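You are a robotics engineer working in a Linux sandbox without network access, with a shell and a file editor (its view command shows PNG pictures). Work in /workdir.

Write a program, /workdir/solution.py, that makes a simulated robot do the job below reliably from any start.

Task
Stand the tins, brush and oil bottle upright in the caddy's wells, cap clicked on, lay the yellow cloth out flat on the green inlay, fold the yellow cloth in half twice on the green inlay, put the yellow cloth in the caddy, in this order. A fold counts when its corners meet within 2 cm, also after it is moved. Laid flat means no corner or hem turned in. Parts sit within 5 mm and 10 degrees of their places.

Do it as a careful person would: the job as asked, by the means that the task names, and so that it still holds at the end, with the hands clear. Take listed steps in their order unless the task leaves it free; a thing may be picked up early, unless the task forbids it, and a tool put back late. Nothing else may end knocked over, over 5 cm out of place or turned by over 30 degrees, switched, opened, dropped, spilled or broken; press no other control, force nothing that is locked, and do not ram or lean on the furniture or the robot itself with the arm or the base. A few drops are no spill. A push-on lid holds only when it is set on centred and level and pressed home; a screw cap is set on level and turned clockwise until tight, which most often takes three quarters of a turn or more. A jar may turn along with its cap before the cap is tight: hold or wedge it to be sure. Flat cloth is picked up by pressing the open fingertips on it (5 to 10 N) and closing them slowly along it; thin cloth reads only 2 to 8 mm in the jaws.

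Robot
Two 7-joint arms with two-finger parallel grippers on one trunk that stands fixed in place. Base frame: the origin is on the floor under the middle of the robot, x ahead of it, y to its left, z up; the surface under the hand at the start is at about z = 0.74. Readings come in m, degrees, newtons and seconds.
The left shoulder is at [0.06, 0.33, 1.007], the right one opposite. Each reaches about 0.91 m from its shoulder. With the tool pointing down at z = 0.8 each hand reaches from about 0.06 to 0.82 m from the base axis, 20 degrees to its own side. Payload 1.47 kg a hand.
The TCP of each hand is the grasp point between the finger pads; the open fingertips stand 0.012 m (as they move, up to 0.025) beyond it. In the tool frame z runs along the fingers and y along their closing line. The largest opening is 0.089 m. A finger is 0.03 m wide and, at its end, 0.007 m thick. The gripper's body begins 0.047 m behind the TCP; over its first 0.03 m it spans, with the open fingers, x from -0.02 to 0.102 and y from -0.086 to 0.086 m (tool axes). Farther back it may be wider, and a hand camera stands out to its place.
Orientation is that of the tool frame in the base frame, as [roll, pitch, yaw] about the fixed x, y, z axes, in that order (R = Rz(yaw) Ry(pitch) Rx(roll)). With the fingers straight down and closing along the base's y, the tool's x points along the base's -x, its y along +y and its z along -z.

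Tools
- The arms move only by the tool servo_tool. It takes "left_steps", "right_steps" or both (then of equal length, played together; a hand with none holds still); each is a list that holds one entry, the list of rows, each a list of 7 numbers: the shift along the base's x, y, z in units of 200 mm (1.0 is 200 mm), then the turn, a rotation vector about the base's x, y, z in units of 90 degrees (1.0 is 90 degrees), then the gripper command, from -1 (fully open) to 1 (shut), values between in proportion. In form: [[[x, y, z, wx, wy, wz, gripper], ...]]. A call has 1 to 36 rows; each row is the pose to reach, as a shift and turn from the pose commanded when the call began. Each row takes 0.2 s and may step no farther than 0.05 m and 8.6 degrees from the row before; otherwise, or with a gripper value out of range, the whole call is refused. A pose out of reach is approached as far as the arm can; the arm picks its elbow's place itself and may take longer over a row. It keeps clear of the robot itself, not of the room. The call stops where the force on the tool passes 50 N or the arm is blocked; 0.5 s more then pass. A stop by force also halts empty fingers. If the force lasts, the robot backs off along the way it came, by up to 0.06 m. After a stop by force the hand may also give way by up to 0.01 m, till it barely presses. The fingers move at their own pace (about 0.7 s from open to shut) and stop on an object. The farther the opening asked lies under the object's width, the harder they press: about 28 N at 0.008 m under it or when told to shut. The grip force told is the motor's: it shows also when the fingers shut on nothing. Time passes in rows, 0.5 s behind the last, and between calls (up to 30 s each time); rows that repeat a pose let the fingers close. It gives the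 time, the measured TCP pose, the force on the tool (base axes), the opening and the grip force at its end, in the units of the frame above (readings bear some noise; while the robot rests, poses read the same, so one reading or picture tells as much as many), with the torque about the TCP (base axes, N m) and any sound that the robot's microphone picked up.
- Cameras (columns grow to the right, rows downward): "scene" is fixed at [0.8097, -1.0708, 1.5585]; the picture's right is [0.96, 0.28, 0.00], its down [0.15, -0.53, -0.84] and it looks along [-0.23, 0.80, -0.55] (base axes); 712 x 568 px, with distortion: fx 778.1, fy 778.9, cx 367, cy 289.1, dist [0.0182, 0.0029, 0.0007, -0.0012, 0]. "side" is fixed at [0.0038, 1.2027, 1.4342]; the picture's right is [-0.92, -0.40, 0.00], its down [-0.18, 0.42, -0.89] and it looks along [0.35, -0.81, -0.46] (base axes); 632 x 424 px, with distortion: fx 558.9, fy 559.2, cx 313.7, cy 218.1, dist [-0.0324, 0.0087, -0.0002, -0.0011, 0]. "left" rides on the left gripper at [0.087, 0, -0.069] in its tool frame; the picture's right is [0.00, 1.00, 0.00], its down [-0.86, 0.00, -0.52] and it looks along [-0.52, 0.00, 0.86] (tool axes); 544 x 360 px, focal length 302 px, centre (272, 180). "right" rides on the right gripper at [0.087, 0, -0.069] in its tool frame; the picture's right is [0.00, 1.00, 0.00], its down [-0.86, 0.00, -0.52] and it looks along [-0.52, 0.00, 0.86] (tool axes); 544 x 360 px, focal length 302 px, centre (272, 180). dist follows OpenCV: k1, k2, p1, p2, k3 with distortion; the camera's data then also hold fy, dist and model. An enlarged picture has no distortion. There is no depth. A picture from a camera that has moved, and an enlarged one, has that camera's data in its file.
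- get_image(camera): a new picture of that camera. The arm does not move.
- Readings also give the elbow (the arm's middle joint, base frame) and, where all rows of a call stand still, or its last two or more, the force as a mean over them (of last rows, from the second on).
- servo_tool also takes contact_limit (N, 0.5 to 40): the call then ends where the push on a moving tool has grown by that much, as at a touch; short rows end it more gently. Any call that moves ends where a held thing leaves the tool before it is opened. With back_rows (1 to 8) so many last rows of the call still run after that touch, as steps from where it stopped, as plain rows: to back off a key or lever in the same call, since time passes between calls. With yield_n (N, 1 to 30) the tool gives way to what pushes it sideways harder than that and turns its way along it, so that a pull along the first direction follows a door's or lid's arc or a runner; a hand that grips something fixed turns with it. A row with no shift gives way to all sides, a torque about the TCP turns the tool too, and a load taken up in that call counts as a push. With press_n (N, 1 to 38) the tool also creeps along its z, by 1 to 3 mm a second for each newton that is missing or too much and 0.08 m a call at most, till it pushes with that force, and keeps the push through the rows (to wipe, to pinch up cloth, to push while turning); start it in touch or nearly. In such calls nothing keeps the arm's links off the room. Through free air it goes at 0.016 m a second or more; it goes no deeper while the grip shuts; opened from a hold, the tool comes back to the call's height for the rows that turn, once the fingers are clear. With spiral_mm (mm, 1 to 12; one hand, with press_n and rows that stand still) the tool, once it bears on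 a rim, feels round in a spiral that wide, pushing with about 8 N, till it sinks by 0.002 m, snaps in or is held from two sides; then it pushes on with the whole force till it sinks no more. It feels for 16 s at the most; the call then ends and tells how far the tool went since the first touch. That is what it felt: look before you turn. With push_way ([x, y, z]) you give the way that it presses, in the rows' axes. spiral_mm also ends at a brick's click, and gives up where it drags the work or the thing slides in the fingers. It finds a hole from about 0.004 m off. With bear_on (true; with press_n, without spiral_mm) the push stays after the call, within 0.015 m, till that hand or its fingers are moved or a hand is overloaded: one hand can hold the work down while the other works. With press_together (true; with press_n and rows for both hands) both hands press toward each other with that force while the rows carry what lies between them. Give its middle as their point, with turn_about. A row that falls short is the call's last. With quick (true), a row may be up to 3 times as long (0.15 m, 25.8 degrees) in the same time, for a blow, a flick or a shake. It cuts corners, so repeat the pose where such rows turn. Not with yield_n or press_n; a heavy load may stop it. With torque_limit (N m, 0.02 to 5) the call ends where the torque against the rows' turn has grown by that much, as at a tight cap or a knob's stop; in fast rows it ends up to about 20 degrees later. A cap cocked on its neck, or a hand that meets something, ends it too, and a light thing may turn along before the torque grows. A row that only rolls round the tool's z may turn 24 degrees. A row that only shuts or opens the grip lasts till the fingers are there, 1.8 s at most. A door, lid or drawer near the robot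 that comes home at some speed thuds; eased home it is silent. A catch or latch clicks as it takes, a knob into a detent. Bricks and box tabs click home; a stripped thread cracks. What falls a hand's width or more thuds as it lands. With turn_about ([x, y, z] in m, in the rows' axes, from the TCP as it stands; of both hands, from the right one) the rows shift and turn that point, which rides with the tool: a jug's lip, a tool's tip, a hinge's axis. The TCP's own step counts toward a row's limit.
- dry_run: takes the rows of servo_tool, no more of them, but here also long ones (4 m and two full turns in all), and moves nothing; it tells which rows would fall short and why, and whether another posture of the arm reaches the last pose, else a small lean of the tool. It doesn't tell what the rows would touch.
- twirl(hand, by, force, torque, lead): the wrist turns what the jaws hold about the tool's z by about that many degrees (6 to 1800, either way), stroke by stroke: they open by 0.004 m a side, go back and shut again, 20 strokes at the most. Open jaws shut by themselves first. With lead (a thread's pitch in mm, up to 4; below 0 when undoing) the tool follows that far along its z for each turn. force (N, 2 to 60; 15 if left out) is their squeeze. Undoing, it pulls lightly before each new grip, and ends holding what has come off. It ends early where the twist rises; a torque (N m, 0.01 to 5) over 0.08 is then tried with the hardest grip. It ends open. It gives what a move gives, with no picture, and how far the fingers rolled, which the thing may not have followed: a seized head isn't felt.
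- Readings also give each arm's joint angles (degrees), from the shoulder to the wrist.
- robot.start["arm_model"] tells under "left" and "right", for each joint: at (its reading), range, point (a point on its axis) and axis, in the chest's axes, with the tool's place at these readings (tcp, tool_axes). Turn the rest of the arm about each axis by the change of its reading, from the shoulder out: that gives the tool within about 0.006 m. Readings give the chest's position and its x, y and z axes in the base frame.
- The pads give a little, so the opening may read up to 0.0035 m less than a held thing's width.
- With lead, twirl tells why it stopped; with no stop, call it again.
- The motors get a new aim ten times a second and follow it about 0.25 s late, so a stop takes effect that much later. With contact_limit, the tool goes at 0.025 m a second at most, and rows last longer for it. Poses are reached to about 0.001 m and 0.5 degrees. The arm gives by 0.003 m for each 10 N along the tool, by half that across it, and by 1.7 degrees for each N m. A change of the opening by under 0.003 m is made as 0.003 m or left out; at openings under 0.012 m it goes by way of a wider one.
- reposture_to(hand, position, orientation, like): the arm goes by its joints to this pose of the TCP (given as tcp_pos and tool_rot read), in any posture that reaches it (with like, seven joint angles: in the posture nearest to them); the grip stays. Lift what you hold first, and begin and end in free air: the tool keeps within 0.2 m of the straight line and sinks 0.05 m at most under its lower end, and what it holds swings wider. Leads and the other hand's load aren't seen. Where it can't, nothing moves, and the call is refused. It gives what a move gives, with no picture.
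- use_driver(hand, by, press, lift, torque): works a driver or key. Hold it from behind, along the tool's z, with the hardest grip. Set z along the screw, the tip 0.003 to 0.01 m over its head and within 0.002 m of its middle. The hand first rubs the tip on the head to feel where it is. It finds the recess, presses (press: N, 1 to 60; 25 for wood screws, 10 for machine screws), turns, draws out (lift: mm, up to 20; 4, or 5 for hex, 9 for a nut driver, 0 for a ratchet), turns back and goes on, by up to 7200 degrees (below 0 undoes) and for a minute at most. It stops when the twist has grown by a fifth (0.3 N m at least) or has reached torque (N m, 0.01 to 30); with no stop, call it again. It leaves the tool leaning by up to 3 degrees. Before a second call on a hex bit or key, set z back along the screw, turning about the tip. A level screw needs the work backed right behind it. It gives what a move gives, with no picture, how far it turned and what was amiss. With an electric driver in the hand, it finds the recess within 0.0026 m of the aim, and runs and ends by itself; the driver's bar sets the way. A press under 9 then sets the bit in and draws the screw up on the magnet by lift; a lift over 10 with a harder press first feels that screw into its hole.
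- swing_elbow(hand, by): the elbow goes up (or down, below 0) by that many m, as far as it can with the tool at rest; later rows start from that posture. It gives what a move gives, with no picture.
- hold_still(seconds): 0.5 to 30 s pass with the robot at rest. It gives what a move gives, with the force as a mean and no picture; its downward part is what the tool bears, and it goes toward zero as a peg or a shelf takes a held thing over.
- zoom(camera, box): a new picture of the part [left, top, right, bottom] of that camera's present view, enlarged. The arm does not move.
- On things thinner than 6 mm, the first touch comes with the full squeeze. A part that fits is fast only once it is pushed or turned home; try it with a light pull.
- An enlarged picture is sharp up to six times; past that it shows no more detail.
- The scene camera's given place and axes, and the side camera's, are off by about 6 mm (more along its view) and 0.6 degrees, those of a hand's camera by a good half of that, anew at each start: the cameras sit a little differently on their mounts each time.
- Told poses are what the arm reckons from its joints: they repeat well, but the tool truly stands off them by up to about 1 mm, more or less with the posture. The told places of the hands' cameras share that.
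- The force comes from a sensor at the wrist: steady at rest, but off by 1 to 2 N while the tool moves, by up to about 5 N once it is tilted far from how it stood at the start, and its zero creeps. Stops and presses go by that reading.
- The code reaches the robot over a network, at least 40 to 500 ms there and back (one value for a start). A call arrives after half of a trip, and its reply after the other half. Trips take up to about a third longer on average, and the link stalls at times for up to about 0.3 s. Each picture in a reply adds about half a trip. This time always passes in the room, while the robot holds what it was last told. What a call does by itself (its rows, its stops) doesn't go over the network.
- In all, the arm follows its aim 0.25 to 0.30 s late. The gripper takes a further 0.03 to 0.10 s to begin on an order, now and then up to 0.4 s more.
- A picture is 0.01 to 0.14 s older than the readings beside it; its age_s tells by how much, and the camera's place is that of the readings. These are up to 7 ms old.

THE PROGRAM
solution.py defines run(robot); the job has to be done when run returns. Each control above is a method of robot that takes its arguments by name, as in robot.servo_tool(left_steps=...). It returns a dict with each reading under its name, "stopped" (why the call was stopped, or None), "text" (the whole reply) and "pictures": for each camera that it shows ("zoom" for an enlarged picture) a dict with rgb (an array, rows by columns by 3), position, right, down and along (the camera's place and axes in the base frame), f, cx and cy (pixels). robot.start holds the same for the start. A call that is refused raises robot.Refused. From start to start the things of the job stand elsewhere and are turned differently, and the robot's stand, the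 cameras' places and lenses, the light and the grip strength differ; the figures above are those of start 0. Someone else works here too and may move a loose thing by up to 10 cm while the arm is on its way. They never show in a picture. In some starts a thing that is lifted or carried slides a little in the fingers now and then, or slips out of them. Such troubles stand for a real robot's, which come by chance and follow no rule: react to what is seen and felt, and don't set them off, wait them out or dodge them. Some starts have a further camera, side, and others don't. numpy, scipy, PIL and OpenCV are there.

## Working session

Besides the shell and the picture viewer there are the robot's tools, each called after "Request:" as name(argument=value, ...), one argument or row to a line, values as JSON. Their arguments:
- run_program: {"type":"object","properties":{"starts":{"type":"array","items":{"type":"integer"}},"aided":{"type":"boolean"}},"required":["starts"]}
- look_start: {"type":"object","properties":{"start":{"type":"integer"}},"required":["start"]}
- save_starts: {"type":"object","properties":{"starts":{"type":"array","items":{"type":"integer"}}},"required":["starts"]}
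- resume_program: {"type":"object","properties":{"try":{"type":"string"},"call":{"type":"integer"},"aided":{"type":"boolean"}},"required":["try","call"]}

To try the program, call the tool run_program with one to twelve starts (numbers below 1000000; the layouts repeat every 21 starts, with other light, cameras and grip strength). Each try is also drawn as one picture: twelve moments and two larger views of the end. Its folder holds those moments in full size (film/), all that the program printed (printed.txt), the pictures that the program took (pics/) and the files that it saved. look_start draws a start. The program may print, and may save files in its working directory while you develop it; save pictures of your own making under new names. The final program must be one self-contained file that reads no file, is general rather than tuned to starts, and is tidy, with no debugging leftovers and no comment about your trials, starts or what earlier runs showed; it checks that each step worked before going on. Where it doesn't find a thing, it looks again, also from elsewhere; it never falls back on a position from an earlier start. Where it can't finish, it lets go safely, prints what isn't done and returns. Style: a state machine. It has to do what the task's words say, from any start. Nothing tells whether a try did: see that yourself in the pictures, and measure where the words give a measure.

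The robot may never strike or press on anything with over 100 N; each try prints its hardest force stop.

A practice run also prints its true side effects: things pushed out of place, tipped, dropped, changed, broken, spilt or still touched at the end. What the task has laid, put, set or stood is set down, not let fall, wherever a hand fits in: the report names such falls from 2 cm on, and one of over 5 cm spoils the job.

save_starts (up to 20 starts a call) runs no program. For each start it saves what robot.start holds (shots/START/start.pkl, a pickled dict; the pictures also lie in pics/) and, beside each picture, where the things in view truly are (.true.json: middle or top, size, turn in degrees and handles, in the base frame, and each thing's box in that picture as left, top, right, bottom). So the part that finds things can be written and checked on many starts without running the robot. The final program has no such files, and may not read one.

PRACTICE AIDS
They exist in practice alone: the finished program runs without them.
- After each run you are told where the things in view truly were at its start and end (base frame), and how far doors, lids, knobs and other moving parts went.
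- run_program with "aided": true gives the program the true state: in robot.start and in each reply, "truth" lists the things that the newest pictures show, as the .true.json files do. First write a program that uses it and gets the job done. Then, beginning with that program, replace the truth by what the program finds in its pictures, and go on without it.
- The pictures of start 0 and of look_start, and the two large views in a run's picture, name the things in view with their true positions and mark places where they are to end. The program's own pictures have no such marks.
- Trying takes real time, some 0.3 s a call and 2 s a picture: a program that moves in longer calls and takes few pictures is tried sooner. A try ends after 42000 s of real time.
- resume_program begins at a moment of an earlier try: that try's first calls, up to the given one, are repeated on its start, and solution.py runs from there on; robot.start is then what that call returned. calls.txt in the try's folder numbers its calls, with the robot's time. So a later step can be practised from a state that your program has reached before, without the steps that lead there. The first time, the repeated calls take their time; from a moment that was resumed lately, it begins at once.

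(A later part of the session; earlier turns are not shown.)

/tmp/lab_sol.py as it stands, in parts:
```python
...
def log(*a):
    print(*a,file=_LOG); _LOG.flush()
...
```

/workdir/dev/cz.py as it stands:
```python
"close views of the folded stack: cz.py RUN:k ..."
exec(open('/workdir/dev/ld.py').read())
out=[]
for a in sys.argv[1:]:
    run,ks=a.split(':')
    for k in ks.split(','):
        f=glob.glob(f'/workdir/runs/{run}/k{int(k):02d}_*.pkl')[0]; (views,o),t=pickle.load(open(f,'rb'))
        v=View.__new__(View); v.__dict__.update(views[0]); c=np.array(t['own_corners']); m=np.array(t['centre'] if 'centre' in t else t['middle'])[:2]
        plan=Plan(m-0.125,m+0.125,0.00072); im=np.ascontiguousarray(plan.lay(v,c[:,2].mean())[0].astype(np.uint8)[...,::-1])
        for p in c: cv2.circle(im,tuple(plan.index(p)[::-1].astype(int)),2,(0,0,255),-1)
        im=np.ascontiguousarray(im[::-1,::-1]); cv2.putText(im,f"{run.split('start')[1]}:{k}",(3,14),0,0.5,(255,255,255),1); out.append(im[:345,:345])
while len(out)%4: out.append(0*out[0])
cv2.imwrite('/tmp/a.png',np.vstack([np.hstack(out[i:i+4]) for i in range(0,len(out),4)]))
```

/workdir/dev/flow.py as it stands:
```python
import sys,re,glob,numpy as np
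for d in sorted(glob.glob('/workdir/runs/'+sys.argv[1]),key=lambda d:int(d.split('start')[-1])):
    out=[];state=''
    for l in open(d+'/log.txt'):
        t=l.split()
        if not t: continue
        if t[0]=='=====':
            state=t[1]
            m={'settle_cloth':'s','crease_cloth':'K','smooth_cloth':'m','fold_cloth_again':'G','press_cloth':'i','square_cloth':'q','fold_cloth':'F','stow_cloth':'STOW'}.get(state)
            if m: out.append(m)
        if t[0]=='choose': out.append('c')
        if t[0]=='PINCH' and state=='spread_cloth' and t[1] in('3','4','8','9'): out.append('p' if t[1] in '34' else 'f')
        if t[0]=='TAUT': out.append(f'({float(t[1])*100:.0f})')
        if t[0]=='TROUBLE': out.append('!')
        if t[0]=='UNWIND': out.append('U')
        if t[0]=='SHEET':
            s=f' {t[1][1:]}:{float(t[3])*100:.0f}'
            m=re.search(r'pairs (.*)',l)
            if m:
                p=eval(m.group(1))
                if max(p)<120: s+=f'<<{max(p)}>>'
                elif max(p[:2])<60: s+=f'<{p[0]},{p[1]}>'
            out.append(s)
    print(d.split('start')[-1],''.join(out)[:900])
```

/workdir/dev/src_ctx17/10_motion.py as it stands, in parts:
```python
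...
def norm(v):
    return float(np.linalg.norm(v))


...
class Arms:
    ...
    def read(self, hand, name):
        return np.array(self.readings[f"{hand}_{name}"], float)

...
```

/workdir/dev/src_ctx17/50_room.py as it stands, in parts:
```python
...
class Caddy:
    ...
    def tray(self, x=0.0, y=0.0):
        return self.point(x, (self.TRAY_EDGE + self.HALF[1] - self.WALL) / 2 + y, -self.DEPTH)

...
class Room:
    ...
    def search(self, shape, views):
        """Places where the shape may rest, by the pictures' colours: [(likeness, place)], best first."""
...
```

```bash
cd /workdir; python3 dev/flow.py '108*' | cut -c1-200; for s in 58 59 60 62 63 64 66 67 68 46 48 56; do echo "#### $s"; awk '/===== fold_cloth None/{p=1} p' runs/108_start$s/log.txt | grep -E "SHEET|NIP|PINCH|FOLD l|TROUBLE|LEDGE|SMOOTH|TRAYFIT|===== (fold_cloth_a|stow|press)" | grep -v "PINCH 0.0 .*\]\]" | tail -n +3 | sed -e 's/short.*| open [0-9.]*//' | cut -c1-200; done
```

```text
46 UU!UUU 0:26 1:30 2:30c(33)U 3:43c(26) 4:98c(27) 5:98c(27)U 6:98K 7:97c(26) 8:99q 9:100F 10:51<9,7>G 13:26<<14>>i 14:26<<15>>STOW 15:26<<21>>m 16:26<<20>>m 17:26<<26>>m 18:26<<28>>
48 U!UUUU 0:18c(31) 1:63c(35) 2:65c(34) 3:64 4:46 5:28c(29) 6:54s 7:55c(29) 8:81c(25) 9:100K 10:99c(27)U 11:101q 12:101F 13:51<4,7>G 16:26<<12>>i 17:26<<12>>STOW 18:26<<17>>m 19:26<<17>>m 20:25<<19>>m
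56 !UUU 0:21c(44) 1:48c(26) 2:92c(28)U 3:96c(26) 4:99K 5:96c(26) 6:100q 7:101F 8:52<5,7>GU 11:26<<14>>i 12:26<<13>>STOW 13:26<<25>>m 14:26<<22>>m 15:26<<17>>
58 U 0:21 1:33c(45) 2:42c(25)U 3:93c(27) 4:100K 5:98c(27) 6:100q 7:100q 8:100F 9:51<8,3>G 12:26<<14>>i 13:26<<14>>STOW 14:26<<11>>
59 !UU 0:19c(34) 1:54c(27) 2:28c(28) 3:74c(29) 4:84c(26) 5:83c(27) 6:101s 7:100K 8:99c(26) 9:101F 10:52<18,12>G 13:26<<23>>i 14:26<<20>>STOW 15:25<<19>>
60 UU!UU 0:23c(20) 1:53 2:50c(29) 3:78c(38) 4:92c(26) 5:98K 6:98c(27)U 7:100F 8:51<5,19>G 11:26<<18>>i 12:26<<17>>STOW 13:25<<25>>m 14:25<<25>>m 15:25<<23>>m 16:25<<19>>
62 UU 0:25 1:32c(34) 2:30c(45) 3:53c(27) 4:56c(24) 5:98K 6:97c(27) 7:100q 8:101F 9:51<4,20>G 12:26<<13>>i 13:26<<12>>STOW 14:26<<28>>m 15:26<<29>>m 16:26<<30>>m 17:26<<29>>
63 UUU!U!UU 0:19c(39) 1:45c(48) 2:48c(25)U 3:88c(27) 4:100K 5:99c(26)U 6:98q 7:100F 8:52<9,10>GU 11:26<<19>>i 12:26<<19>>STOW 13:26<<16>>
64 UU!UU 0:22c(29) 1:70c(28) 2:68c(32)UU 3:93c(38)U 4:90c(27)U 5:100K 6:99c(26) 7:100s 8:100q 9:100F 10:52<2,23>G 13:26<<13>>i 14:26<<13>>STOW 15:26<<7>>
66 U!!U 0:20c(21) 1:31c(33) 2:70c(25) 3:85c(27) 4:100K 5:99c(27) 6:99q 7:98F 8:52<27,15>GU 11:26<<25>>i 12:26<<25>>STOW 13:26<<54>>m 14:26<<49>>m 15:24<<38>>
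67 UUUU 0:26 1:28c(45) 2:42c(25) 3:94c(27)UU 4:100KU 5:98c(27) 6:100F 7:51<4,6>G 10:26<<8>>i 11:26<<8>>STOW 12:26<<16>>m 13:26<<16>>m 14:26<<16>>m 15:26<<14>>
68 UU!UU 0:23 1:28c(42) 2:35c(38) 3:43 4:38c(40) 5:51c(34) 6:74c(26)U 7:99K 8:96c(25) 9:99F 10:52<7,4>GU 13:26<<7>>i 14:26<<7>>STOW 15:26<<21>>m 16:26<<20>>m 17:25<<16>>
#### 58
   SHEET k9 area 0.514 L [209, 207] W [302, 300]  c [[31, 350, 5], [28, 52, 0], [25, 51, 1], [29, 343, 3]] pairs [8, 3, 298, 292, 299, 291]
===== fold_cloth_again None 419
   FOLD line 179.6 [0.5253 0.0694] 0.1514
   NIP 4.5 [0.0043, 0.0047]
   SHEET k12 area 0.262 L [151, 151] W [212, 210]  c [[12, 314, 0], [11, 314, 2], [13, 319, 2], [25, 317, 0]] pairs [13, 5, 2, 12, 5, 14]
===== press_cloth None 453
   SHEET k13 area 0.263 L [151, 151] W [212, 210]  c [[12, 314, 0], [11, 314, 2], [13, 320, 2], [25, 317, 0]] pairs [13, 6, 2, 13, 6, 14]
===== stow_cloth None 465
   PINCH 0.0 [0.0043]
   SHEET k14 area 0.261 L [203, 208] W [154, 151]  c [[332, -30, 5], [332, -29, 6], [336, -31, 7], [334, -40, 5]] pairs [10, 5, 1, 9, 5, 11]
   LEDGE 0.17 6.5
   TRAYFIT 5.2
#### 59
   SHEET k10 area 0.517 L [208, 210] W [302, 299]  c [[31, 44, 0], [31, 335, 10], [24, 343, 16], [33, 50, 17]] pairs [18, 12, 291, 293, 300, 285]
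===== fold_cloth_again None 465
   FOLD line 179.9 [0.423  0.0704] 0.1435
   NIP 4.5 [0.0028, 0.0032]
   NIP 4.5 [0.0035, 0.0038]
   SHEET k13 area 0.263 L [151, 152] W [209, 212]  c [[14, 320, 5], [16, 318, 0], [24, 326, 0], [16, 317, 20]] pairs [15, 11, 6, 23, 13, 20]
===== press_cloth None 506
   SHEET k14 area 0.263 L [151, 152] W [209, 213]  c [[13, 320, 3], [15, 318, 0], [24, 326, 0], [16, 318, 17]] pairs [14, 12, 4, 20, 13, 17]
===== stow_cloth None 518
   PINCH 0.0 [0.0053]
   SHEET k15 area 0.254 L [207, 206] W [150, 147]  c [[341, -49, 9], [338, -52, 5], [346, -56, 5], [338, -51, 22]] pairs [13, 9, 6, 19, 9, 17]
   LEDGE 0.29 18.0
   TRAYFIT 0.0
#### 60
   SHEET k8 area 0.513 L [208, 210] W [298, 300]  c [[23, 340, 7], [30, 64, 6], [30, 46, 0], [26, 342, 3]] pairs [5, 19, 276, 296, 294, 278]
===== fold_cloth_again None 433
   FOLD line 181.2 [0.5193 0.0182] 0.1432
   NIP 4.5 [0.0063, 0.0037]
   SHEET k11 area 0.256 L [147, 153] W [208, 207]  c [[24, 317, 0], [33, 315, 13], [19, 316, 2], [20, 314, 0]] pairs [5, 18, 16, 3, 5, 18]
===== press_cloth None 461
   SHEET k12 area 0.257 L [148, 153] W [211, 207]  c [[23, 318, 0], [33, 317, 10], [18, 316, 2], [19, 315, 1]] pairs [5, 17, 14, 2, 6, 17]
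===== stow_cloth None 473
   PINCH 0.0 [0.0037]
   SHEET k13 area 0.251 L [202, 207] W [146, 152]  c [[339, -50, 6], [335, -66, 16], [336, -43, 7], [335, -45, 6]] pairs [6, 25, 19, 2, 8, 23]
   LEDGE 1.29 17.0
   TRAYFIT 0.9
   SMOOTH 17.0 4.0
   SHEET k14 area 0.252 L [203, 206] W [147, 153]  c [[337, -34, 6], [335, -51, 16], [334, -28, 7], [333, -29, 6]] pairs [6, 25, 20, 2, 7, 24]
   LEDGE 1.82 17.0
   TRAYFIT 2.4
   SMOOTH 17.0 6.5
   SHEET k15 area 0.252 L [202, 206] W [147, 153]  c [[336, -20, 6], [335, -36, 17], [334, -17, 6], [333, -17, 5]] pairs [4, 22, 19, 1, 4, 23]
   LEDGE 1.45 17.0
   TRAYFIT 2.2
   SMOOTH 17.0 9.0
   SHEET k16 area 0.249 L [203, 207] W [148, 149]  c [[338, -14, 5], [334, -25, 20], [335, -13, 8], [333, -13, 5]] pairs [5, 17, 19, 4, 4, 19]
   LEDGE 7.93 11.0
   TRAYFIT 0.0
#### 62
   SHEET k9 area 0.512 L [209, 208] W [298, 299]  c [[28, 52, 0], [31, 333, 13], [30, 348, 0], [32, 52, 0]] pairs [4, 20, 281, 296, 296, 281]
===== fold_cloth_again None 398
   FOLD line 180.3 [0.4232 0.0685] 0.1432
   NIP 4.5 [0.0047, 0.0036]
   SHEET k12 area 0.261 L [150, 151] W [213, 209]  c [[16, 321, 8], [24, 320, 0], [12, 315, 2], [13, 314, 4]] pairs [9, 13, 11, 2, 9, 13]
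===== press_cloth None 427
   SHEET k13 area 0.261 L [150, 151] W [213, 209]  c [[15, 322, 7], [23, 320, 0], [12, 315, 2], [13, 315, 3]] pairs [8, 12, 11, 1, 9, 12]
===== stow_cloth None 439
   PINCH 0.0 [0.0036]
   SHEET k14 area 0.260 L [207, 217] W [149, 151]  c [[349, -59, 10], [338, -45, 5], [334, -36, 8], [332, -38, 9]] pairs [27, 10, 18, 3, 28, 10]
   LEDGE 3.21 23.0
   TRAYFIT 16.7
   SMOOTH 23.0 4.0
   SHEET k15 area 0.263 L [207, 219] W [148, 154]  c [[350, -39, 10], [337, -24, 5], [332, -16, 8], [331, -17, 9]] pairs [29, 10, 20, 2, 29, 10]
   LEDGE 3.55 24.0
   TRAYFIT 20.3
   SMOOTH 24.0 6.5
   SHEET k16 area 0.258 L [207, 216] W [151, 146]  c [[349, -20, 12], [337, -15, 5], [323, -14, 12], [319, -16, 12]] pairs [30, 16, 15, 4, 27, 19]
   LEDGE 4.59 13.0
   TRAYFIT 13.3
   SMOOTH 13.0 9.0
   SHEET k17 area 0.257 L [206, 216] W [150, 146]  c [[350, -17, 13], [338, -14, 5], [326, -14, 7], [321, -14, 10]] pairs [29, 12, 15, 6, 25, 18]
   LEDGE 5.48 11.5
   TRAYFIT 14.9
#### 63
   SHEET k8 area 0.516 L [208, 208] W [303, 299]  c [[28, 51, 12], [28, 342, 6], [31, 349, 0], [30, 55, 4]] pairs [9, 10, 291, 294, 298, 287]
===== fold_cloth_again None 448
   FOLD line 0.1 [0.5238 0.0693] 0.1425
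   NIP 4.5 [0.0039, 0.0033]
   SHEET k11 area 0.265 L [151, 153] W [217, 208]  c [[29, 133, 0], [21, 138, 10], [15, 143, 1], [14, 145, 0]] pairs [19, 12, 14, 2, 17, 14]
===== press_cloth None 481
   SHEET k12 area 0.265 L [151, 154] W [217, 208]  c [[30, 133, 0], [21, 138, 9], [15, 143, 1], [15, 145, 0]] pairs [19, 11, 14, 2, 18, 13]
===== stow_cloth None 494
   PINCH 0.0 [0.0048]
   SHEET k13 area 0.256 L [203, 212] W [152, 148]  c [[139, -56, 5], [146, -52, 17], [148, -46, 9], [151, -46, 5]] pairs [16, 10, 14, 5, 14, 14]
   LEDGE 0.34 12.5
   TRAYFIT 6.2
#### 64
   SHEET k10 area 0.517 L [209, 209] W [300, 301]  c [[42, 41, 0], [32, 328, 21], [29, 337, 0], [44, 40, 0]] pairs [2, 23, 288, 297, 296, 289]
===== fold_cloth_again None 483
   FOLD line 182.8 [0.5386 0.1641] 0.1612
   NIP 4.5 [0.0043, 0.004]
   SHEET k13 area 0.261 L [150, 151] W [210, 211]  c [[13, 321, 1], [23, 323, 0], [13, 317, 0], [11, 319, 1]] pairs [3, 12, 10, 3, 4, 13]
===== press_cloth None 518
   SHEET k14 area 0.262 L [151, 150] W [212, 211]  c [[13, 323, 1], [23, 324, 0], [12, 318, 0], [11, 319, 1]] pairs [4, 13, 10, 2, 5, 13]
===== stow_cloth None 530
   PINCH 0.0 [0.0043]
   SHEET k15 area 0.263 L [211, 208] W [152, 151]  c [[317, -27, 7], [316, -29, 5], [311, -24, 6], [313, -23, 8]] pairs [6, 7, 3, 3, 7, 7]
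#### 66
   SHEET k8 area 0.517 L [207, 208] W [311, 298]  c [[19, 344, 0], [29, 46, 0], [26, 61, 1], [44, 355, 1]] pairs [27, 15, 298, 295, 283, 309]
===== fold_cloth_again None 465
   FOLD line 179.1 [0.5183 0.0238] 0.1423
   NIP 4.5 [0.0034, 0.003]
   SHEET k11 area 0.261 L [147, 160] W [216, 201]  c [[8, 316, 0], [6, 314, 1], [26, 325, 0], [20, 301, 0]] pairs [19, 23, 3, 25, 20, 19]
===== press_cloth None 499
   SHEET k12 area 0.261 L [147, 160] W [216, 201]  c [[7, 315, 0], [6, 314, 1], [26, 325, 0], [20, 301, 0]] pairs [19, 23, 2, 25, 21, 19]
===== stow_cloth None 511
   PINCH 0.0 [0.003]
   SHEET k13 area 0.265 L [200, 226] W [150, 160]  c [[343, -39, 5], [342, -38, 7], [360, -79, 5], [324, -39, 5]] pairs [19, 45, 2, 54, 43, 18]
   LEDGE 2.21 36.0
   TRAYFIT 37.0
   SMOOTH 36.0 4.0
   SHEET k14 area 0.264 L [202, 222] W [151, 156]  c [[343, -15, 7], [344, -15, 12], [360, -48, 5], [324, -15, 5]] pairs [19, 37, 5, 49, 37, 21]
   LEDGE 7.13 33.0
   TRAYFIT 26.8
   SMOOTH 33.0 6.5
   SHEET k15 area 0.240 L [192, 226] W [150, 131]  c [[340, -14, 15], [342, -14, 21], [359, -18, 19], [322, -16, 12]] pairs [18, 18, 6, 38, 20, 22]
#### 67
   SHEET k7 area 0.512 L [209, 209] W [300, 296]  c [[25, 346, 1], [26, 50, 0], [30, 45, 0], [27, 343, 0]] pairs [4, 6, 296, 298, 301, 293]
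===== fold_cloth_again None 407
   FOLD line 180.8 [0.5213 0.118 ] 0.1524
   NIP 4.5 [0.0044, 0.0044]
   SHEET k10 area 0.260 L [150, 150] W [210, 210]  c [[21, 322, 0], [17, 323, 3], [14, 319, 2], [17, 319, 1]] pairs [5, 5, 5, 3, 8, 4]
===== press_cloth None 434
   SHEET k11 area 0.260 L [150, 149] W [211, 209]  c [[21, 323, 0], [18, 324, 3], [14, 320, 2], [17, 319, 1]] pairs [6, 6, 4, 3, 8, 5]
===== stow_cloth None 446
   PINCH 0.0 [0.0099]
   SHEET k12 area 0.259 L [202, 213] W [149, 154]  c [[342, -48, 5], [343, -53, 10], [339, -38, 7], [338, -42, 6]] pairs [7, 16, 7, 4, 11, 13]
   LEDGE 2.05 14.0
   TRAYFIT 9.4
   SMOOTH 14.0 4.0
   SHEET k13 area 0.259 L [204, 211] W [148, 155]  c [[341, -37, 5], [343, -42, 10], [338, -27, 7], [338, -32, 6]] pairs [6, 16, 7, 5, 11, 12]
   LEDGE 2.51 14.5
   TRAYFIT 7.4
   SMOOTH 14.5 6.5
   SHEET k14 area 0.258 L [204, 210] W [147, 155]  c [[341, -26, 5], [342, -31, 10], [337, -16, 7], [337, -20, 6]] pairs [7, 16, 7, 4, 11, 13]
   LEDGE 3.49 15.0
   TRAYFIT 8.1
   SMOOTH 15.0 9.0
   SHEET k15 area 0.256 L [203, 211] W [148, 154]  c [[341, -18, 6], [342, -21, 17], [338, -14, 7], [338, -14, 5]] pairs [5, 13, 11, 2, 5, 14]
   LEDGE 9.21 12.0
   TRAYFIT 5.9
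#### 68
   SHEET k10 area 0.515 L [208, 209] W [301, 300]  c [[31, 51, 0], [30, 347, 0], [31, 350, 3], [28, 57, 2]] pairs [7, 4, 296, 293, 299, 290]
===== fold_cloth_again None 493
   FOLD line 179.1 [0.5785 0.0237] 0.1523
   NIP 4.5 [0.0039, 0.0044]
   SHEET k13 area 0.261 L [150, 152] W [209, 209]  c [[15, 319, 2], [13, 322, 0], [20, 323, 0], [16, 322, 3]] pairs [3, 7, 4, 5, 7, 4]
===== press_cloth None 528
   SHEET k14 area 0.261 L [151, 152] W [209, 209]  c [[15, 320, 2], [14, 322, 0], [21, 324, 0], [16, 323, 5]] pairs [4, 7, 3, 7, 7, 5]
===== stow_cloth None 540
   PINCH 0.0 [0.0103]
   SHEET k15 area 0.255 L [202, 211] W [148, 153]  c [[326, -33, 7], [329, -33, 5], [331, -40, 5], [336, -51, 11]] pairs [21, 7, 4, 13, 9, 20]
   LEDGE 7.21 21.0
   TRAYFIT 5.3
   SMOOTH 21.0 4.0
   SHEET k16 area 0.256 L [203, 211] W [147, 155]  c [[326, -17, 7], [328, -16, 5], [331, -23, 5], [335, -33, 12]] pairs [19, 8, 3, 13, 8, 20]
   LEDGE 10.87 21.5
   TRAYFIT 8.8
   SMOOTH 21.5 6.5
   SHEET k17 area 0.252 L [204, 208] W [149, 150]  c [[325, -10, 7], [328, -10, 5], [331, -11, 5], [332, -16, 19]] pairs [15, 3, 4, 15, 6, 16]
#### 46
   SHEET k10 area 0.511 L [207, 207] W [301, 300]  c [[24, 50, 7], [28, 344, 3], [32, 349, 5], [28, 55, 0]] pairs [9, 7, 294, 294, 299, 289]
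===== fold_cloth_again None 452
   FOLD line 179.6 [0.5272 0.1215] 0.1507
   NIP 4.5 [0.0035, 0.0047]
   SHEET k13 area 0.259 L [148, 151] W [209, 210]  c [[14, 325, 6], [26, 322, 1], [14, 314, 0], [14, 314, 2]] pairs [12, 14, 13, 2, 13, 14]
===== press_cloth None 486
   SHEET k14 area 0.260 L [149, 151] W [210, 211]  c [[14, 325, 5], [26, 322, 2], [13, 314, 0], [13, 314, 2]] pairs [11, 15, 13, 2, 12, 15]
===== stow_cloth None 498
   PINCH 0.0 [0.0107]
   SHEET k15 area 0.263 L [206, 209] W [151, 157]  c [[338, -44, 12], [333, -40, 7], [326, -28, 6], [325, -28, 8]] pairs [21, 14, 8, 2, 21, 14]
   LEDGE 4.87 18.0
   TRAYFIT 11.3
   SMOOTH 18.0 4.0
   SHEET k16 area 0.264 L [207, 210] W [151, 157]  c [[338, -30, 14], [333, -25, 7], [326, -16, 7], [325, -16, 9]] pairs [20, 11, 10, 2, 20, 12]
   LEDGE 7.36 18.5
   TRAYFIT 10.7
   SMOOTH 18.5 6.5
   SHEET k17 area 0.260 L [207, 210] W [153, 151]  c [[337, -18, 18], [333, -20, 11], [321, -16, 5], [313, -16, 7]] pairs [26, 14, 8, 8, 21, 21]
   LEDGE 6.49 9.0
   TRAYFIT 3.2
   SMOOTH 9.0 9.0
   SHEET k18 area 0.260 L [207, 209] W [153, 149]  c [[339, -17, 18], [333, -18, 11], [321, -16, 5], [313, -16, 8]] pairs [28, 14, 9, 9, 22, 20]
   LEDGE 10.24 5.5
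   TRAYFIT 3.7
#### 48
   SHEET k13 area 0.512 L [207, 208] W [300, 300]  c [[25, 341, 3], [31, 50, 4], [30, 44, 0], [26, 343, 0]] pairs [4, 7, 291, 299, 297, 293]
===== fold_cloth_again None 520
   FOLD line 181.2 [0.5186 0.0151] 0.1418
   NIP 4.5 [0.0069, 0.0039]
   SHEET k16 area 0.260 L [150, 151] W [210, 209]  c [[23, 317, 0], [15, 314, 8], [11, 316, 2], [13, 315, 0]] pairs [10, 7, 12, 3, 12, 8]
===== press_cloth None 552
   SHEET k17 area 0.260 L [150, 151] W [209, 210]  c [[23, 317, 0], [15, 314, 8], [11, 316, 2], [12, 315, 0]] pairs [11, 7, 12, 2, 12, 9]
===== stow_cloth None 564
   PINCH 0.0 [0.0113]
   SHEET k18 area 0.255 L [204, 207] W [147, 153]  c [[335, -34, 5], [332, -38, 13], [332, -22, 7], [332, -24, 6]] pairs [10, 17, 9, 2, 13, 16]
   LEDGE 5.21 15.5
   TRAYFIT 2.7
   SMOOTH 15.5 4.0
   SHEET k19 area 0.256 L [206, 207] W [147, 155]  c [[333, -22, 6], [332, -27, 16], [331, -13, 7], [330, -13, 6]] pairs [9, 17, 11, 1, 9, 17]
   LEDGE 7.46 17.5
   TRAYFIT 6.2
   SMOOTH 17.5 6.5
   SHEET k20 area 0.253 L [206, 208] W [148, 150]  c [[334, -12, 6], [330, -16, 23], [331, -10, 6], [330, -10, 5]] pairs [5, 18, 18, 1, 4, 19]
   LEDGE 13.09 11.0
   TRAYFIT 0.0
   SMOOTH 11.0 9.0
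   SHEET k21 area 0.253 L [206, 208] W [148, 150]  c [[335, -9, 5], [331, -11, 19], [332, -8, 7], [330, -8, 5]] pairs [5, 12, 15, 3, 4, 14]
#### 56
   SHEET k8 area 0.515 L [210, 208] W [301, 299]  c [[29, 352, 0], [27, 55, 0], [26, 54, 7], [29, 347, 1]] pairs [5, 7, 297, 293, 298, 292]
===== fold_cloth_again None 406
   FOLD line 179.2 [0.4724 0.067 ] 0.1434
   NIP 4.5 [0.0031, 0.0035]
   SHEET k11 area 0.259 L [149, 150] W [211, 209]  c [[16, 319, 2], [16, 312, 3], [18, 322, 9], [26, 322, 2]] pairs [10, 12, 7, 11, 8, 14]
===== press_cloth None 439
   SHEET k12 area 0.259 L [149, 149] W [211, 209]  c [[16, 319, 2], [16, 313, 3], [18, 323, 8], [26, 322, 2]] pairs [10, 11, 6, 10, 7, 13]
===== stow_cloth None 451
   PINCH 0.0 [0.0113]
   SHEET k13 area 0.261 L [209, 211] W [148, 155]  c [[328, -23, 7], [323, -25, 8], [338, -45, 11], [332, -34, 8]] pairs [12, 25, 5, 13, 24, 13]
   LEDGE 3.12 20.0
   TRAYFIT 8.9
   SMOOTH 20.0 4.0
   SHEET k14 area 0.262 L [209, 213] W [150, 155]  c [[327, -13, 7], [323, -13, 9], [337, -29, 15], [330, -19, 9]] pairs [7, 22, 4, 14, 20, 9]
   LEDGE 5.47 19.0
   TRAYFIT 10.9
   SMOOTH 19.0 6.5
   SHEET k15 area 0.258 L [206, 214] W [151, 150]  c [[326, -13, 6], [323, -13, 8], [336, -17, 19], [331, -16, 8]] pairs [6, 17, 4, 12, 17, 9]
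   LEDGE 12.98 5.5
   TRAYFIT 10.9
```

```bash
cd /workdir; cat > /tmp/m.py <<'E'
import glob,re,ast,numpy as np
for f in sorted(glob.glob('runs/090*/log.txt')+glob.glob('runs/105*/log.txt')+glob.glob('runs/108*/log.txt')):
    run=f.split('/')[1]
    L=open(f).read().split('\n'); last=None
    for i,l in enumerate(L):
        if 'SHEET' in l: last=l
        if '===== stow_cloth' in l and last and ' c [[' in last:
            g=lambda s:np.array(ast.literal_eval(re.search(r' c (\[\[.*?\]\])',s).group(1)))
            c=g(last); laid=[]; w=None; tray=None; pr=[]; lean=None
            for m in L[i+1:i+80]:
                if 'PINCH' in m: w=m.split('[')[1][:-1]
                if m.strip().startswith('press right'): pr.append(m.split()[2:4])
                if 'press_n' in m and lean is None: lean=re.findall(r'\]\[(-?\d+), (-?\d+), (-?\d+)\]',m)
                if m.strip().startswith('laid'): laid.append(np.array(ast.literal_eval(m.split('laid')[1].split('tips')[0].strip())))
                if 'SHEET' in m: tray=g(m); break
            if len(laid)<2 or tray is None: continue
            d=lambda c:round(np.linalg.norm(c[:,None]-c[None],axis=2).max())
            print(run,w,lean,'x0',(c[:,0]-c[:,0].min()).tolist(),'z',c[:,2].tolist(),'scoop dx',(laid[0]-c)[:,0].tolist(),'dy',(laid[0]-c)[:,1].tolist(),'towed',(laid[1][:,1].max()-laid[1][:,1]).tolist(),'tray',(tray[:,1].max()-tray[:,1]).tolist(),d(c),d(laid[0]),d(laid[1]),d(tray),pr[-1:])
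E
python3 /tmp/m.py; awk '/===== stow_cloth/{p=1} p' runs/108_start68/log.txt | grep -v posture | head -32 | cut -c1-220; cat dev/st.py | head -30; ls -t dev/m2[5-9].py dev/m3*.py; grep -l "scoop" dev/*.py; python3 dev/cz.py 108_start58:13 108_start64:14 108_start63:12 108_start59:14 108_start67:11 108_start68:14 108_start48:17 108_start56:12 108_start60:12 108_start62:13 108_start46:14 108_start66:12
```

```text
090_start0 0.0047] [('89', '0', '0')] x0 [29, 10, 0, 19] z [0, 13, 0, 0] scoop dx [5, 6, 3, 3] dy [-2, -1, -4, -2] towed [19, 16, 0, 13] tray [19, 16, 0, 14] 30 31 21 21 [['4.7', '-0.03']]
090_start11 0.01] [('91', '0', '0')] x0 [6, 8, 0, 3] z [2, 6, 6, 5] scoop dx [-10, -10, -10, -11] dy [0, 0, 0, 0] towed [9, 17, 0, 4] tray [9, 16, 0, 4] 11 11 18 16 [['5.8', '-0.08']]
090_start13 0.0031] [('88', '0', '0')] x0 [1, 3, 9, 0] z [6, 4, 0, 7] scoop dx [-9, -9, -9, 0] dy [0, 1, 1, 1] towed [0, 1, 4, 15] tray [0, 1, 4, 14] 11 11 16 15 [['5.3', '-0.16']]
090_start18 0.0032] [('90', '0', '0')] x0 [0, 2, 9, 5] z [2, 0, 0, 14] scoop dx [-8, -8, -7, 0] dy [2, 2, 2, 1] towed [0, 1, 5, 18] tray [0, 1, 4, 17] 15 19 22 22 [['5.5', '0.1']]
090_start2 0.0105] [('89', '0', '0')] x0 [0, 1, 3, 4] z [4, 0, 0, 9] scoop dx [-12, -12, -12, -12] dy [-5, -5, -5, -6] towed [0, 1, 3, 13] tray [0, 1, 3, 13] 11 11 16 16 [['4.4', '0.1']]
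090_start5 0.0108] [('91', '-1', '0')] x0 [7, 0, 0, 3] z [0, 5, 4, 2] scoop dx [-16, -14, -15, -15] dy [-5, -5, -5, -5] towed [6, 15, 0, 4] tray [6, 15, 0, 4] 11 10 16 17 [['5.3', '0.48']]
090_start6 0.0039] [('91', '0', '0')] x0 [0, 2, 10, 3] z [7, 3, 0, 6] scoop dx [-14, -13, -14, -13] dy [1, 0, 0, 1] towed [0, 2, 7, 2] tray [0, 2, 7, 3] 13 13 10 10 [['3.9', '-0.4']]
090_start9 0.0048] [('90', '0', '0')] x0 [13, 0, 1, 4] z [1, 3, 1, 0] scoop dx [-10, -11, -11, -11] dy [-3, -4, -3, -4] towed [8, 0, 0, 3] tray [8, 2, 0, 3] 14 15 10 9 [['4.7', '0.2']]
105_start44 0.0104 [('91', '0', '0')] x0 [0, 1, 9, 2] z [3, 2, 0, 4] scoop dx [-2, -2, -2, 0] dy [-2, -2, -1, -2] towed [0, 2, 11, 17] tray [0, 2, 11, 17] 9 10 17 17 [['6.5', '-0.13']]
105_start46 0.0032 [('90', '0', '0')] x0 [0, 0, 12, 3] z [7, 5, 4, 7] scoop dx [-1, 0, 0, 7] dy [-2, -3, -1, -1] towed [0, 1, 10, 15] tray [0, 1, 11, 15] 14 14 15 15 [['4.8', '-0.34']]
105_start48 0.0108 [('91', '0', '0')] x0 [8, 14, 0, 2] z [0, 13, 4, 2] scoop dx [-7, -7, -7, -8] dy [-4, -4, -4, -4] towed [9, 28, 0, 3] tray [9, 28, 0, 3] 19 19 30 30 [['4.7', '0.64']]
108_start46 0.0107 [('91', '0', '0')] x0 [1, 13, 0, 0] z [5, 2, 0, 2] scoop dx [-6, -7, -6, -6] dy [-3, -2, -1, -2] towed [16, 12, 0, 0] tray [16, 12, 0, 0] 15 14 21 21 [['4.9', '-0.3']]
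108_start48 0.0113 [('91', '0', '0')] x0 [12, 4, 0, 1] z [0, 8, 2, 0] scoop dx [-9, -9, -9, -9] dy [-4, -4, -5, -5] towed [12, 16, 0, 2] tray [12, 16, 0, 2] 12 12 17 17 [['5.0', '0.72']]
108_start56 0.0113 [('91', '0', '0')] x0 [0, 0, 2, 10] z [2, 3, 8, 2] scoop dx [-8, -8, -6, -7] dy [-1, 0, -2, 0] towed [0, 2, 22, 11] tray [0, 2, 22, 11] 13 14 25 25 [['5.6', '-0.15']]
108_start58 0.0043 [('92', '0', '0')] x0 [1, 0, 2, 14] z [0, 2, 2, 0] scoop dx [-12, -12, -11, -12] dy [-1, 0, -1, 0] towed [1, 0, 1, 11] tray [1, 0, 2, 11] 14 14 11 11 [['3.6', '-0.08']]
108_start59 0.0053 [('91', '0', '0')] x0 [0, 2, 11, 3] z [3, 0, 0, 17] scoop dx [-9, -9, -9, -9] dy [-3, -3, -2, -3] towed [0, 3, 7, 1] tray [0, 3, 7, 2] 20 21 20 19 [['6.0', '-0.28']]
108_start60 0.0037 [('91', '0', '0')] x0 [5, 15, 0, 1] z [0, 10, 2, 1] scoop dx [-2, 0, -2, -2] dy [2, -2, 2, 1] towed [6, 22, 0, 1] tray [7, 23, 0, 2] 17 19 24 25 [['5.8', '-0.01']]
108_start62 0.0036 [('91', '0', '0')] x0 [3, 11, 0, 1] z [7, 0, 2, 3] scoop dx [2, -2, -3, -3] dy [2, 3, 4, 3] towed [23, 9, 0, 2] tray [23, 9, 0, 2] 12 13 28 28 [['4.7', '0.0']]
108_start63 0.0048 [('90', '0', '0')] x0 [15, 6, 0, 0] z [0, 9, 1, 0] scoop dx [-13, -13, -12, -13] dy [7, 9, 8, 8] towed [10, 6, 0, 0] tray [10, 6, 0, 0] 19 20 16 16 [['4.7', '-0.04']]
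108_start64 0.0043 [('92', '0', '12')] x0 [2, 12, 1, 0] z [1, 0, 0, 1] scoop dx [-13, -13, -12, -13] dy [-3, -3, -3, -2] towed [3, 6, 1, 0] tray [4, 6, 1, 0] 13 13 7 7 [['5.5', '-0.01']]
108_start66 0.003 [('91', '0', '0')] x0 [1, 0, 20, 14] z [0, 1, 0, 0] scoop dx [0, -1, 17, -1] dy [5, 5, 10, 5] towed [1, 0, 41, 1] tray [1, 0, 41, 1] 25 41 54 54 [['4.4', '-0.04']]
108_start67 0.0099 [('90', '0', '0')] x0 [7, 4, 0, 3] z [0, 3, 2, 1] scoop dx [-4, -4, -4, -5] dy [0, -1, 0, 1] towed [10, 15, 0, 4] tray [10, 15, 0, 4] 8 8 16 16 [['5.0', '-0.14']]
108_start68 0.0103 [('90', '0', '0')] x0 [1, 0, 7, 2] z [2, 0, 0, 5] scoop dx [-7, -7, -7, -5] dy [-1, 0, -1, -1] towed [0, 0, 7, 17] tray [0, 0, 7, 18] 7 7 20 21 [['4.1', '-0.07']]
===== stow_cloth None 540
#541 servo_tool t=964.9 real2  n12 L[0.3596, 0.3797, 1.0796][0, 0, 0] F[0.5, 0.0, 0.7] w0.0883 g0.1
#542 servo_tool t=968.1 real2  n9 R[0.6607, -0.2885, 1.0014][0, 31, 0] F[0.3, 1.7, -0.6] w0.0888 g0.1
#543 get_image t=None real1 {'camera': 'right'}
   caddy check [ 0.2 -0.1 -0. ] 0.03 0.77
   way gap 1.0 5
#544 dry_run t=None real0 every row is in reach
#545 servo_tool t=973.4 real3  n21 R[0.609, 0.0462, 0.7925][91, 0, 0] F[-0.2, 1.3, -1.1] w0.0449 g0.1
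#546 servo_tool t=975.2 real1  n2 R[0.6104, 0.0463, 0.7749][91, 0, 0] F[-0.1, 1.1, -0.3] w0.0449 g0.0
#547 servo_tool t=976.1 real2  n1 R[0.6094, 0.0455, 0.7685][90, 0, 0] F[0.2, 1.5, -0.3] w0.0449 g0.0
#548 servo_tool t=977.5 real4 {'press_n': 4.7, 'push_way': [0, 0, -1]} n4 R[0.61, 0.0458, 0.7667][90, 0, 0] F[-0.2, 0.7, 4.5] w0.0449 g0.4
   press right 4.8 -1.22 [-0.   0.2]
#549 servo_tool t=978.9 real4 {'press_n': 4.7, 'push_way': [0, 0, -1]} n4 R[0.6104, 0.0458, 0.7663][90, -1, 0] F[0.0, 0.6, 5.1] w0.0449 g0.4
   press right 5.4 -1.31 [-0.9  -0.01]
#550 servo_tool t=980.4 real5 {'press_n': 4.7, 'push_way': [0, 0, -1]} n4 R[0.6107, 0.0459, 0.7659][90, -1, 0] F[-0.2, 0.9, 4.8] w0.0449 g0.8
   press right 5.1 -1.43 [-1.5  -0.21]
#551 servo_tool t=981.8 real6 {'press_n': 4.7, 'push_way': [0, 0, -1]} n4 R[0.6105, 0.0454, 0.7654][90, -3, 0] F[0.2, 1.4, 4.2] w0.0449 g0.9
   press right 4.5 -1.25 [-2.7  -0.02]
#552 servo_tool t=983.2 real8 {'press_n': 4.7, 'push_way': [0, 0, -1]} n4 R[0.611, 0.0458, 0.7648][91, -3, 0] F[0.0, 1.8, 4.4] w0.0449 g0.9
   press right 4.7 -0.9 [-3.5  -0.15]
#553 servo_tool t=984.6 real9 {'press_n': 4.7, 'push_way': [0, 0, -1]} n4 R[0.6111, 0.0458, 0.765][91, -4, 0] F[0.5, 1.7, 3.8] w0.0449 g0.1
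   press right 4.1 -0.07 [-3.9  -0.04]
#554 servo_tool t=987.6 real16 {'press_n': 4.7, 'push_way': [0, 0, -1]} n9 R[0.5958, 0.0453, 0.7674][91, -4, 0] F[0.7, 0.7, 4.4] w0.014 g1.1
#555 servo_tool t=989.6 real8  n3 R[0.5937, 0.0453, 0.7713][91, -4, 0] F[-0.1, 0.8, -0.5] w0.0103 g27.5
   PINCH 0.0 [0.0103]
#556 get_image t=None real1 {'camera': 'scene'}
    laid [[8, 319, 2], [7, 322, 0], [14, 323, 0], [11, 322, 6]] tips [[-99, 556, 327], [133, 222, 6]]
#557 servo_tool t=997.5 real33  n36 R[0.699, -0.3408, 0.7925][1, 0, 0] F[0.0, 1.3, -0.4] w0.0037 g7.7
#558 servo_tool t=998.5 real5  n1 R[0.6991, -0.3474, 0.7803][1, 0, 0] F[-0.5, 0.7, 0.5] w0.0037 g8.1
#559 get_image t=None real1 {'camera': 'scene'}
    laid [[326, -34, 7], [329, -34, 5], [332, -41, 5], [336, -51, 11]] tips [[-99, 556, 327], [240, -170, 15]]
#560 servo_tool t=999.7 real5  n1 R[0.6991, -0.3473, 0.7802][2, 0, 0] F[-0.1, 1.1, -0.4] w0.0136 g0.0
"stow: shift of the stack at the pinch"
import sys,re,glob,numpy as np
for pat in sys.argv[1:]:
  for d in sorted(glob.glob('/workdir/runs/'+pat),key=lambda d:int(d.split('start')[-1])):
    on=0
    for l in open(d+'/log.txt'):
        t=l.split()
        if not t: continue
        if t[0]=='=====' and t[1]=='stow_cloth': on=1; pre=c; w=[]; pr=''
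        if on and t[0] in('NIP','PINCH','SLACK'): w.append(t[0][0]+'%.0f'%(1000*float(re.findall(r'0\.\d+',l.split('[')[1])[0])))
        if on and t[0]=='press': pr=' '.join(t[2:5])
        if on==1 and t[0]=='laid':
            P=np.array(eval(l.split('laid')[1].split('tips')[0]),float); tip=eval(l.split('tips')[1])[1]; on=2
        if t[0]=='SHEET' and ' c ' in l:
            c=np.array(eval(re.search(r' c (.*) pairs',l).group(1)),float)
            if on==2:
                f=lambda c:round(np.linalg.norm(c[:,None]-c[None],axis=2).max())
                print(d.split('/')[-1],'shift',(P-pre).mean(0).round()[:2],'tip-corner',round(tip[0]-P[:,0].mean()),w,pr,'x',(pre[:,0]-pre[:,0].mean()).round(),'->',-(c[:,1]-c[:,1].mean()).round(),f(pre),'->',f(c)); on=0
dev/m32.py
dev/m31.py
dev/m30.py
dev/m28.py
dev/m29.py
dev/m27.py
dev/m26.py
dev/m25.py
dev/m3.py
dev/m28.py
dev/m29.py
```

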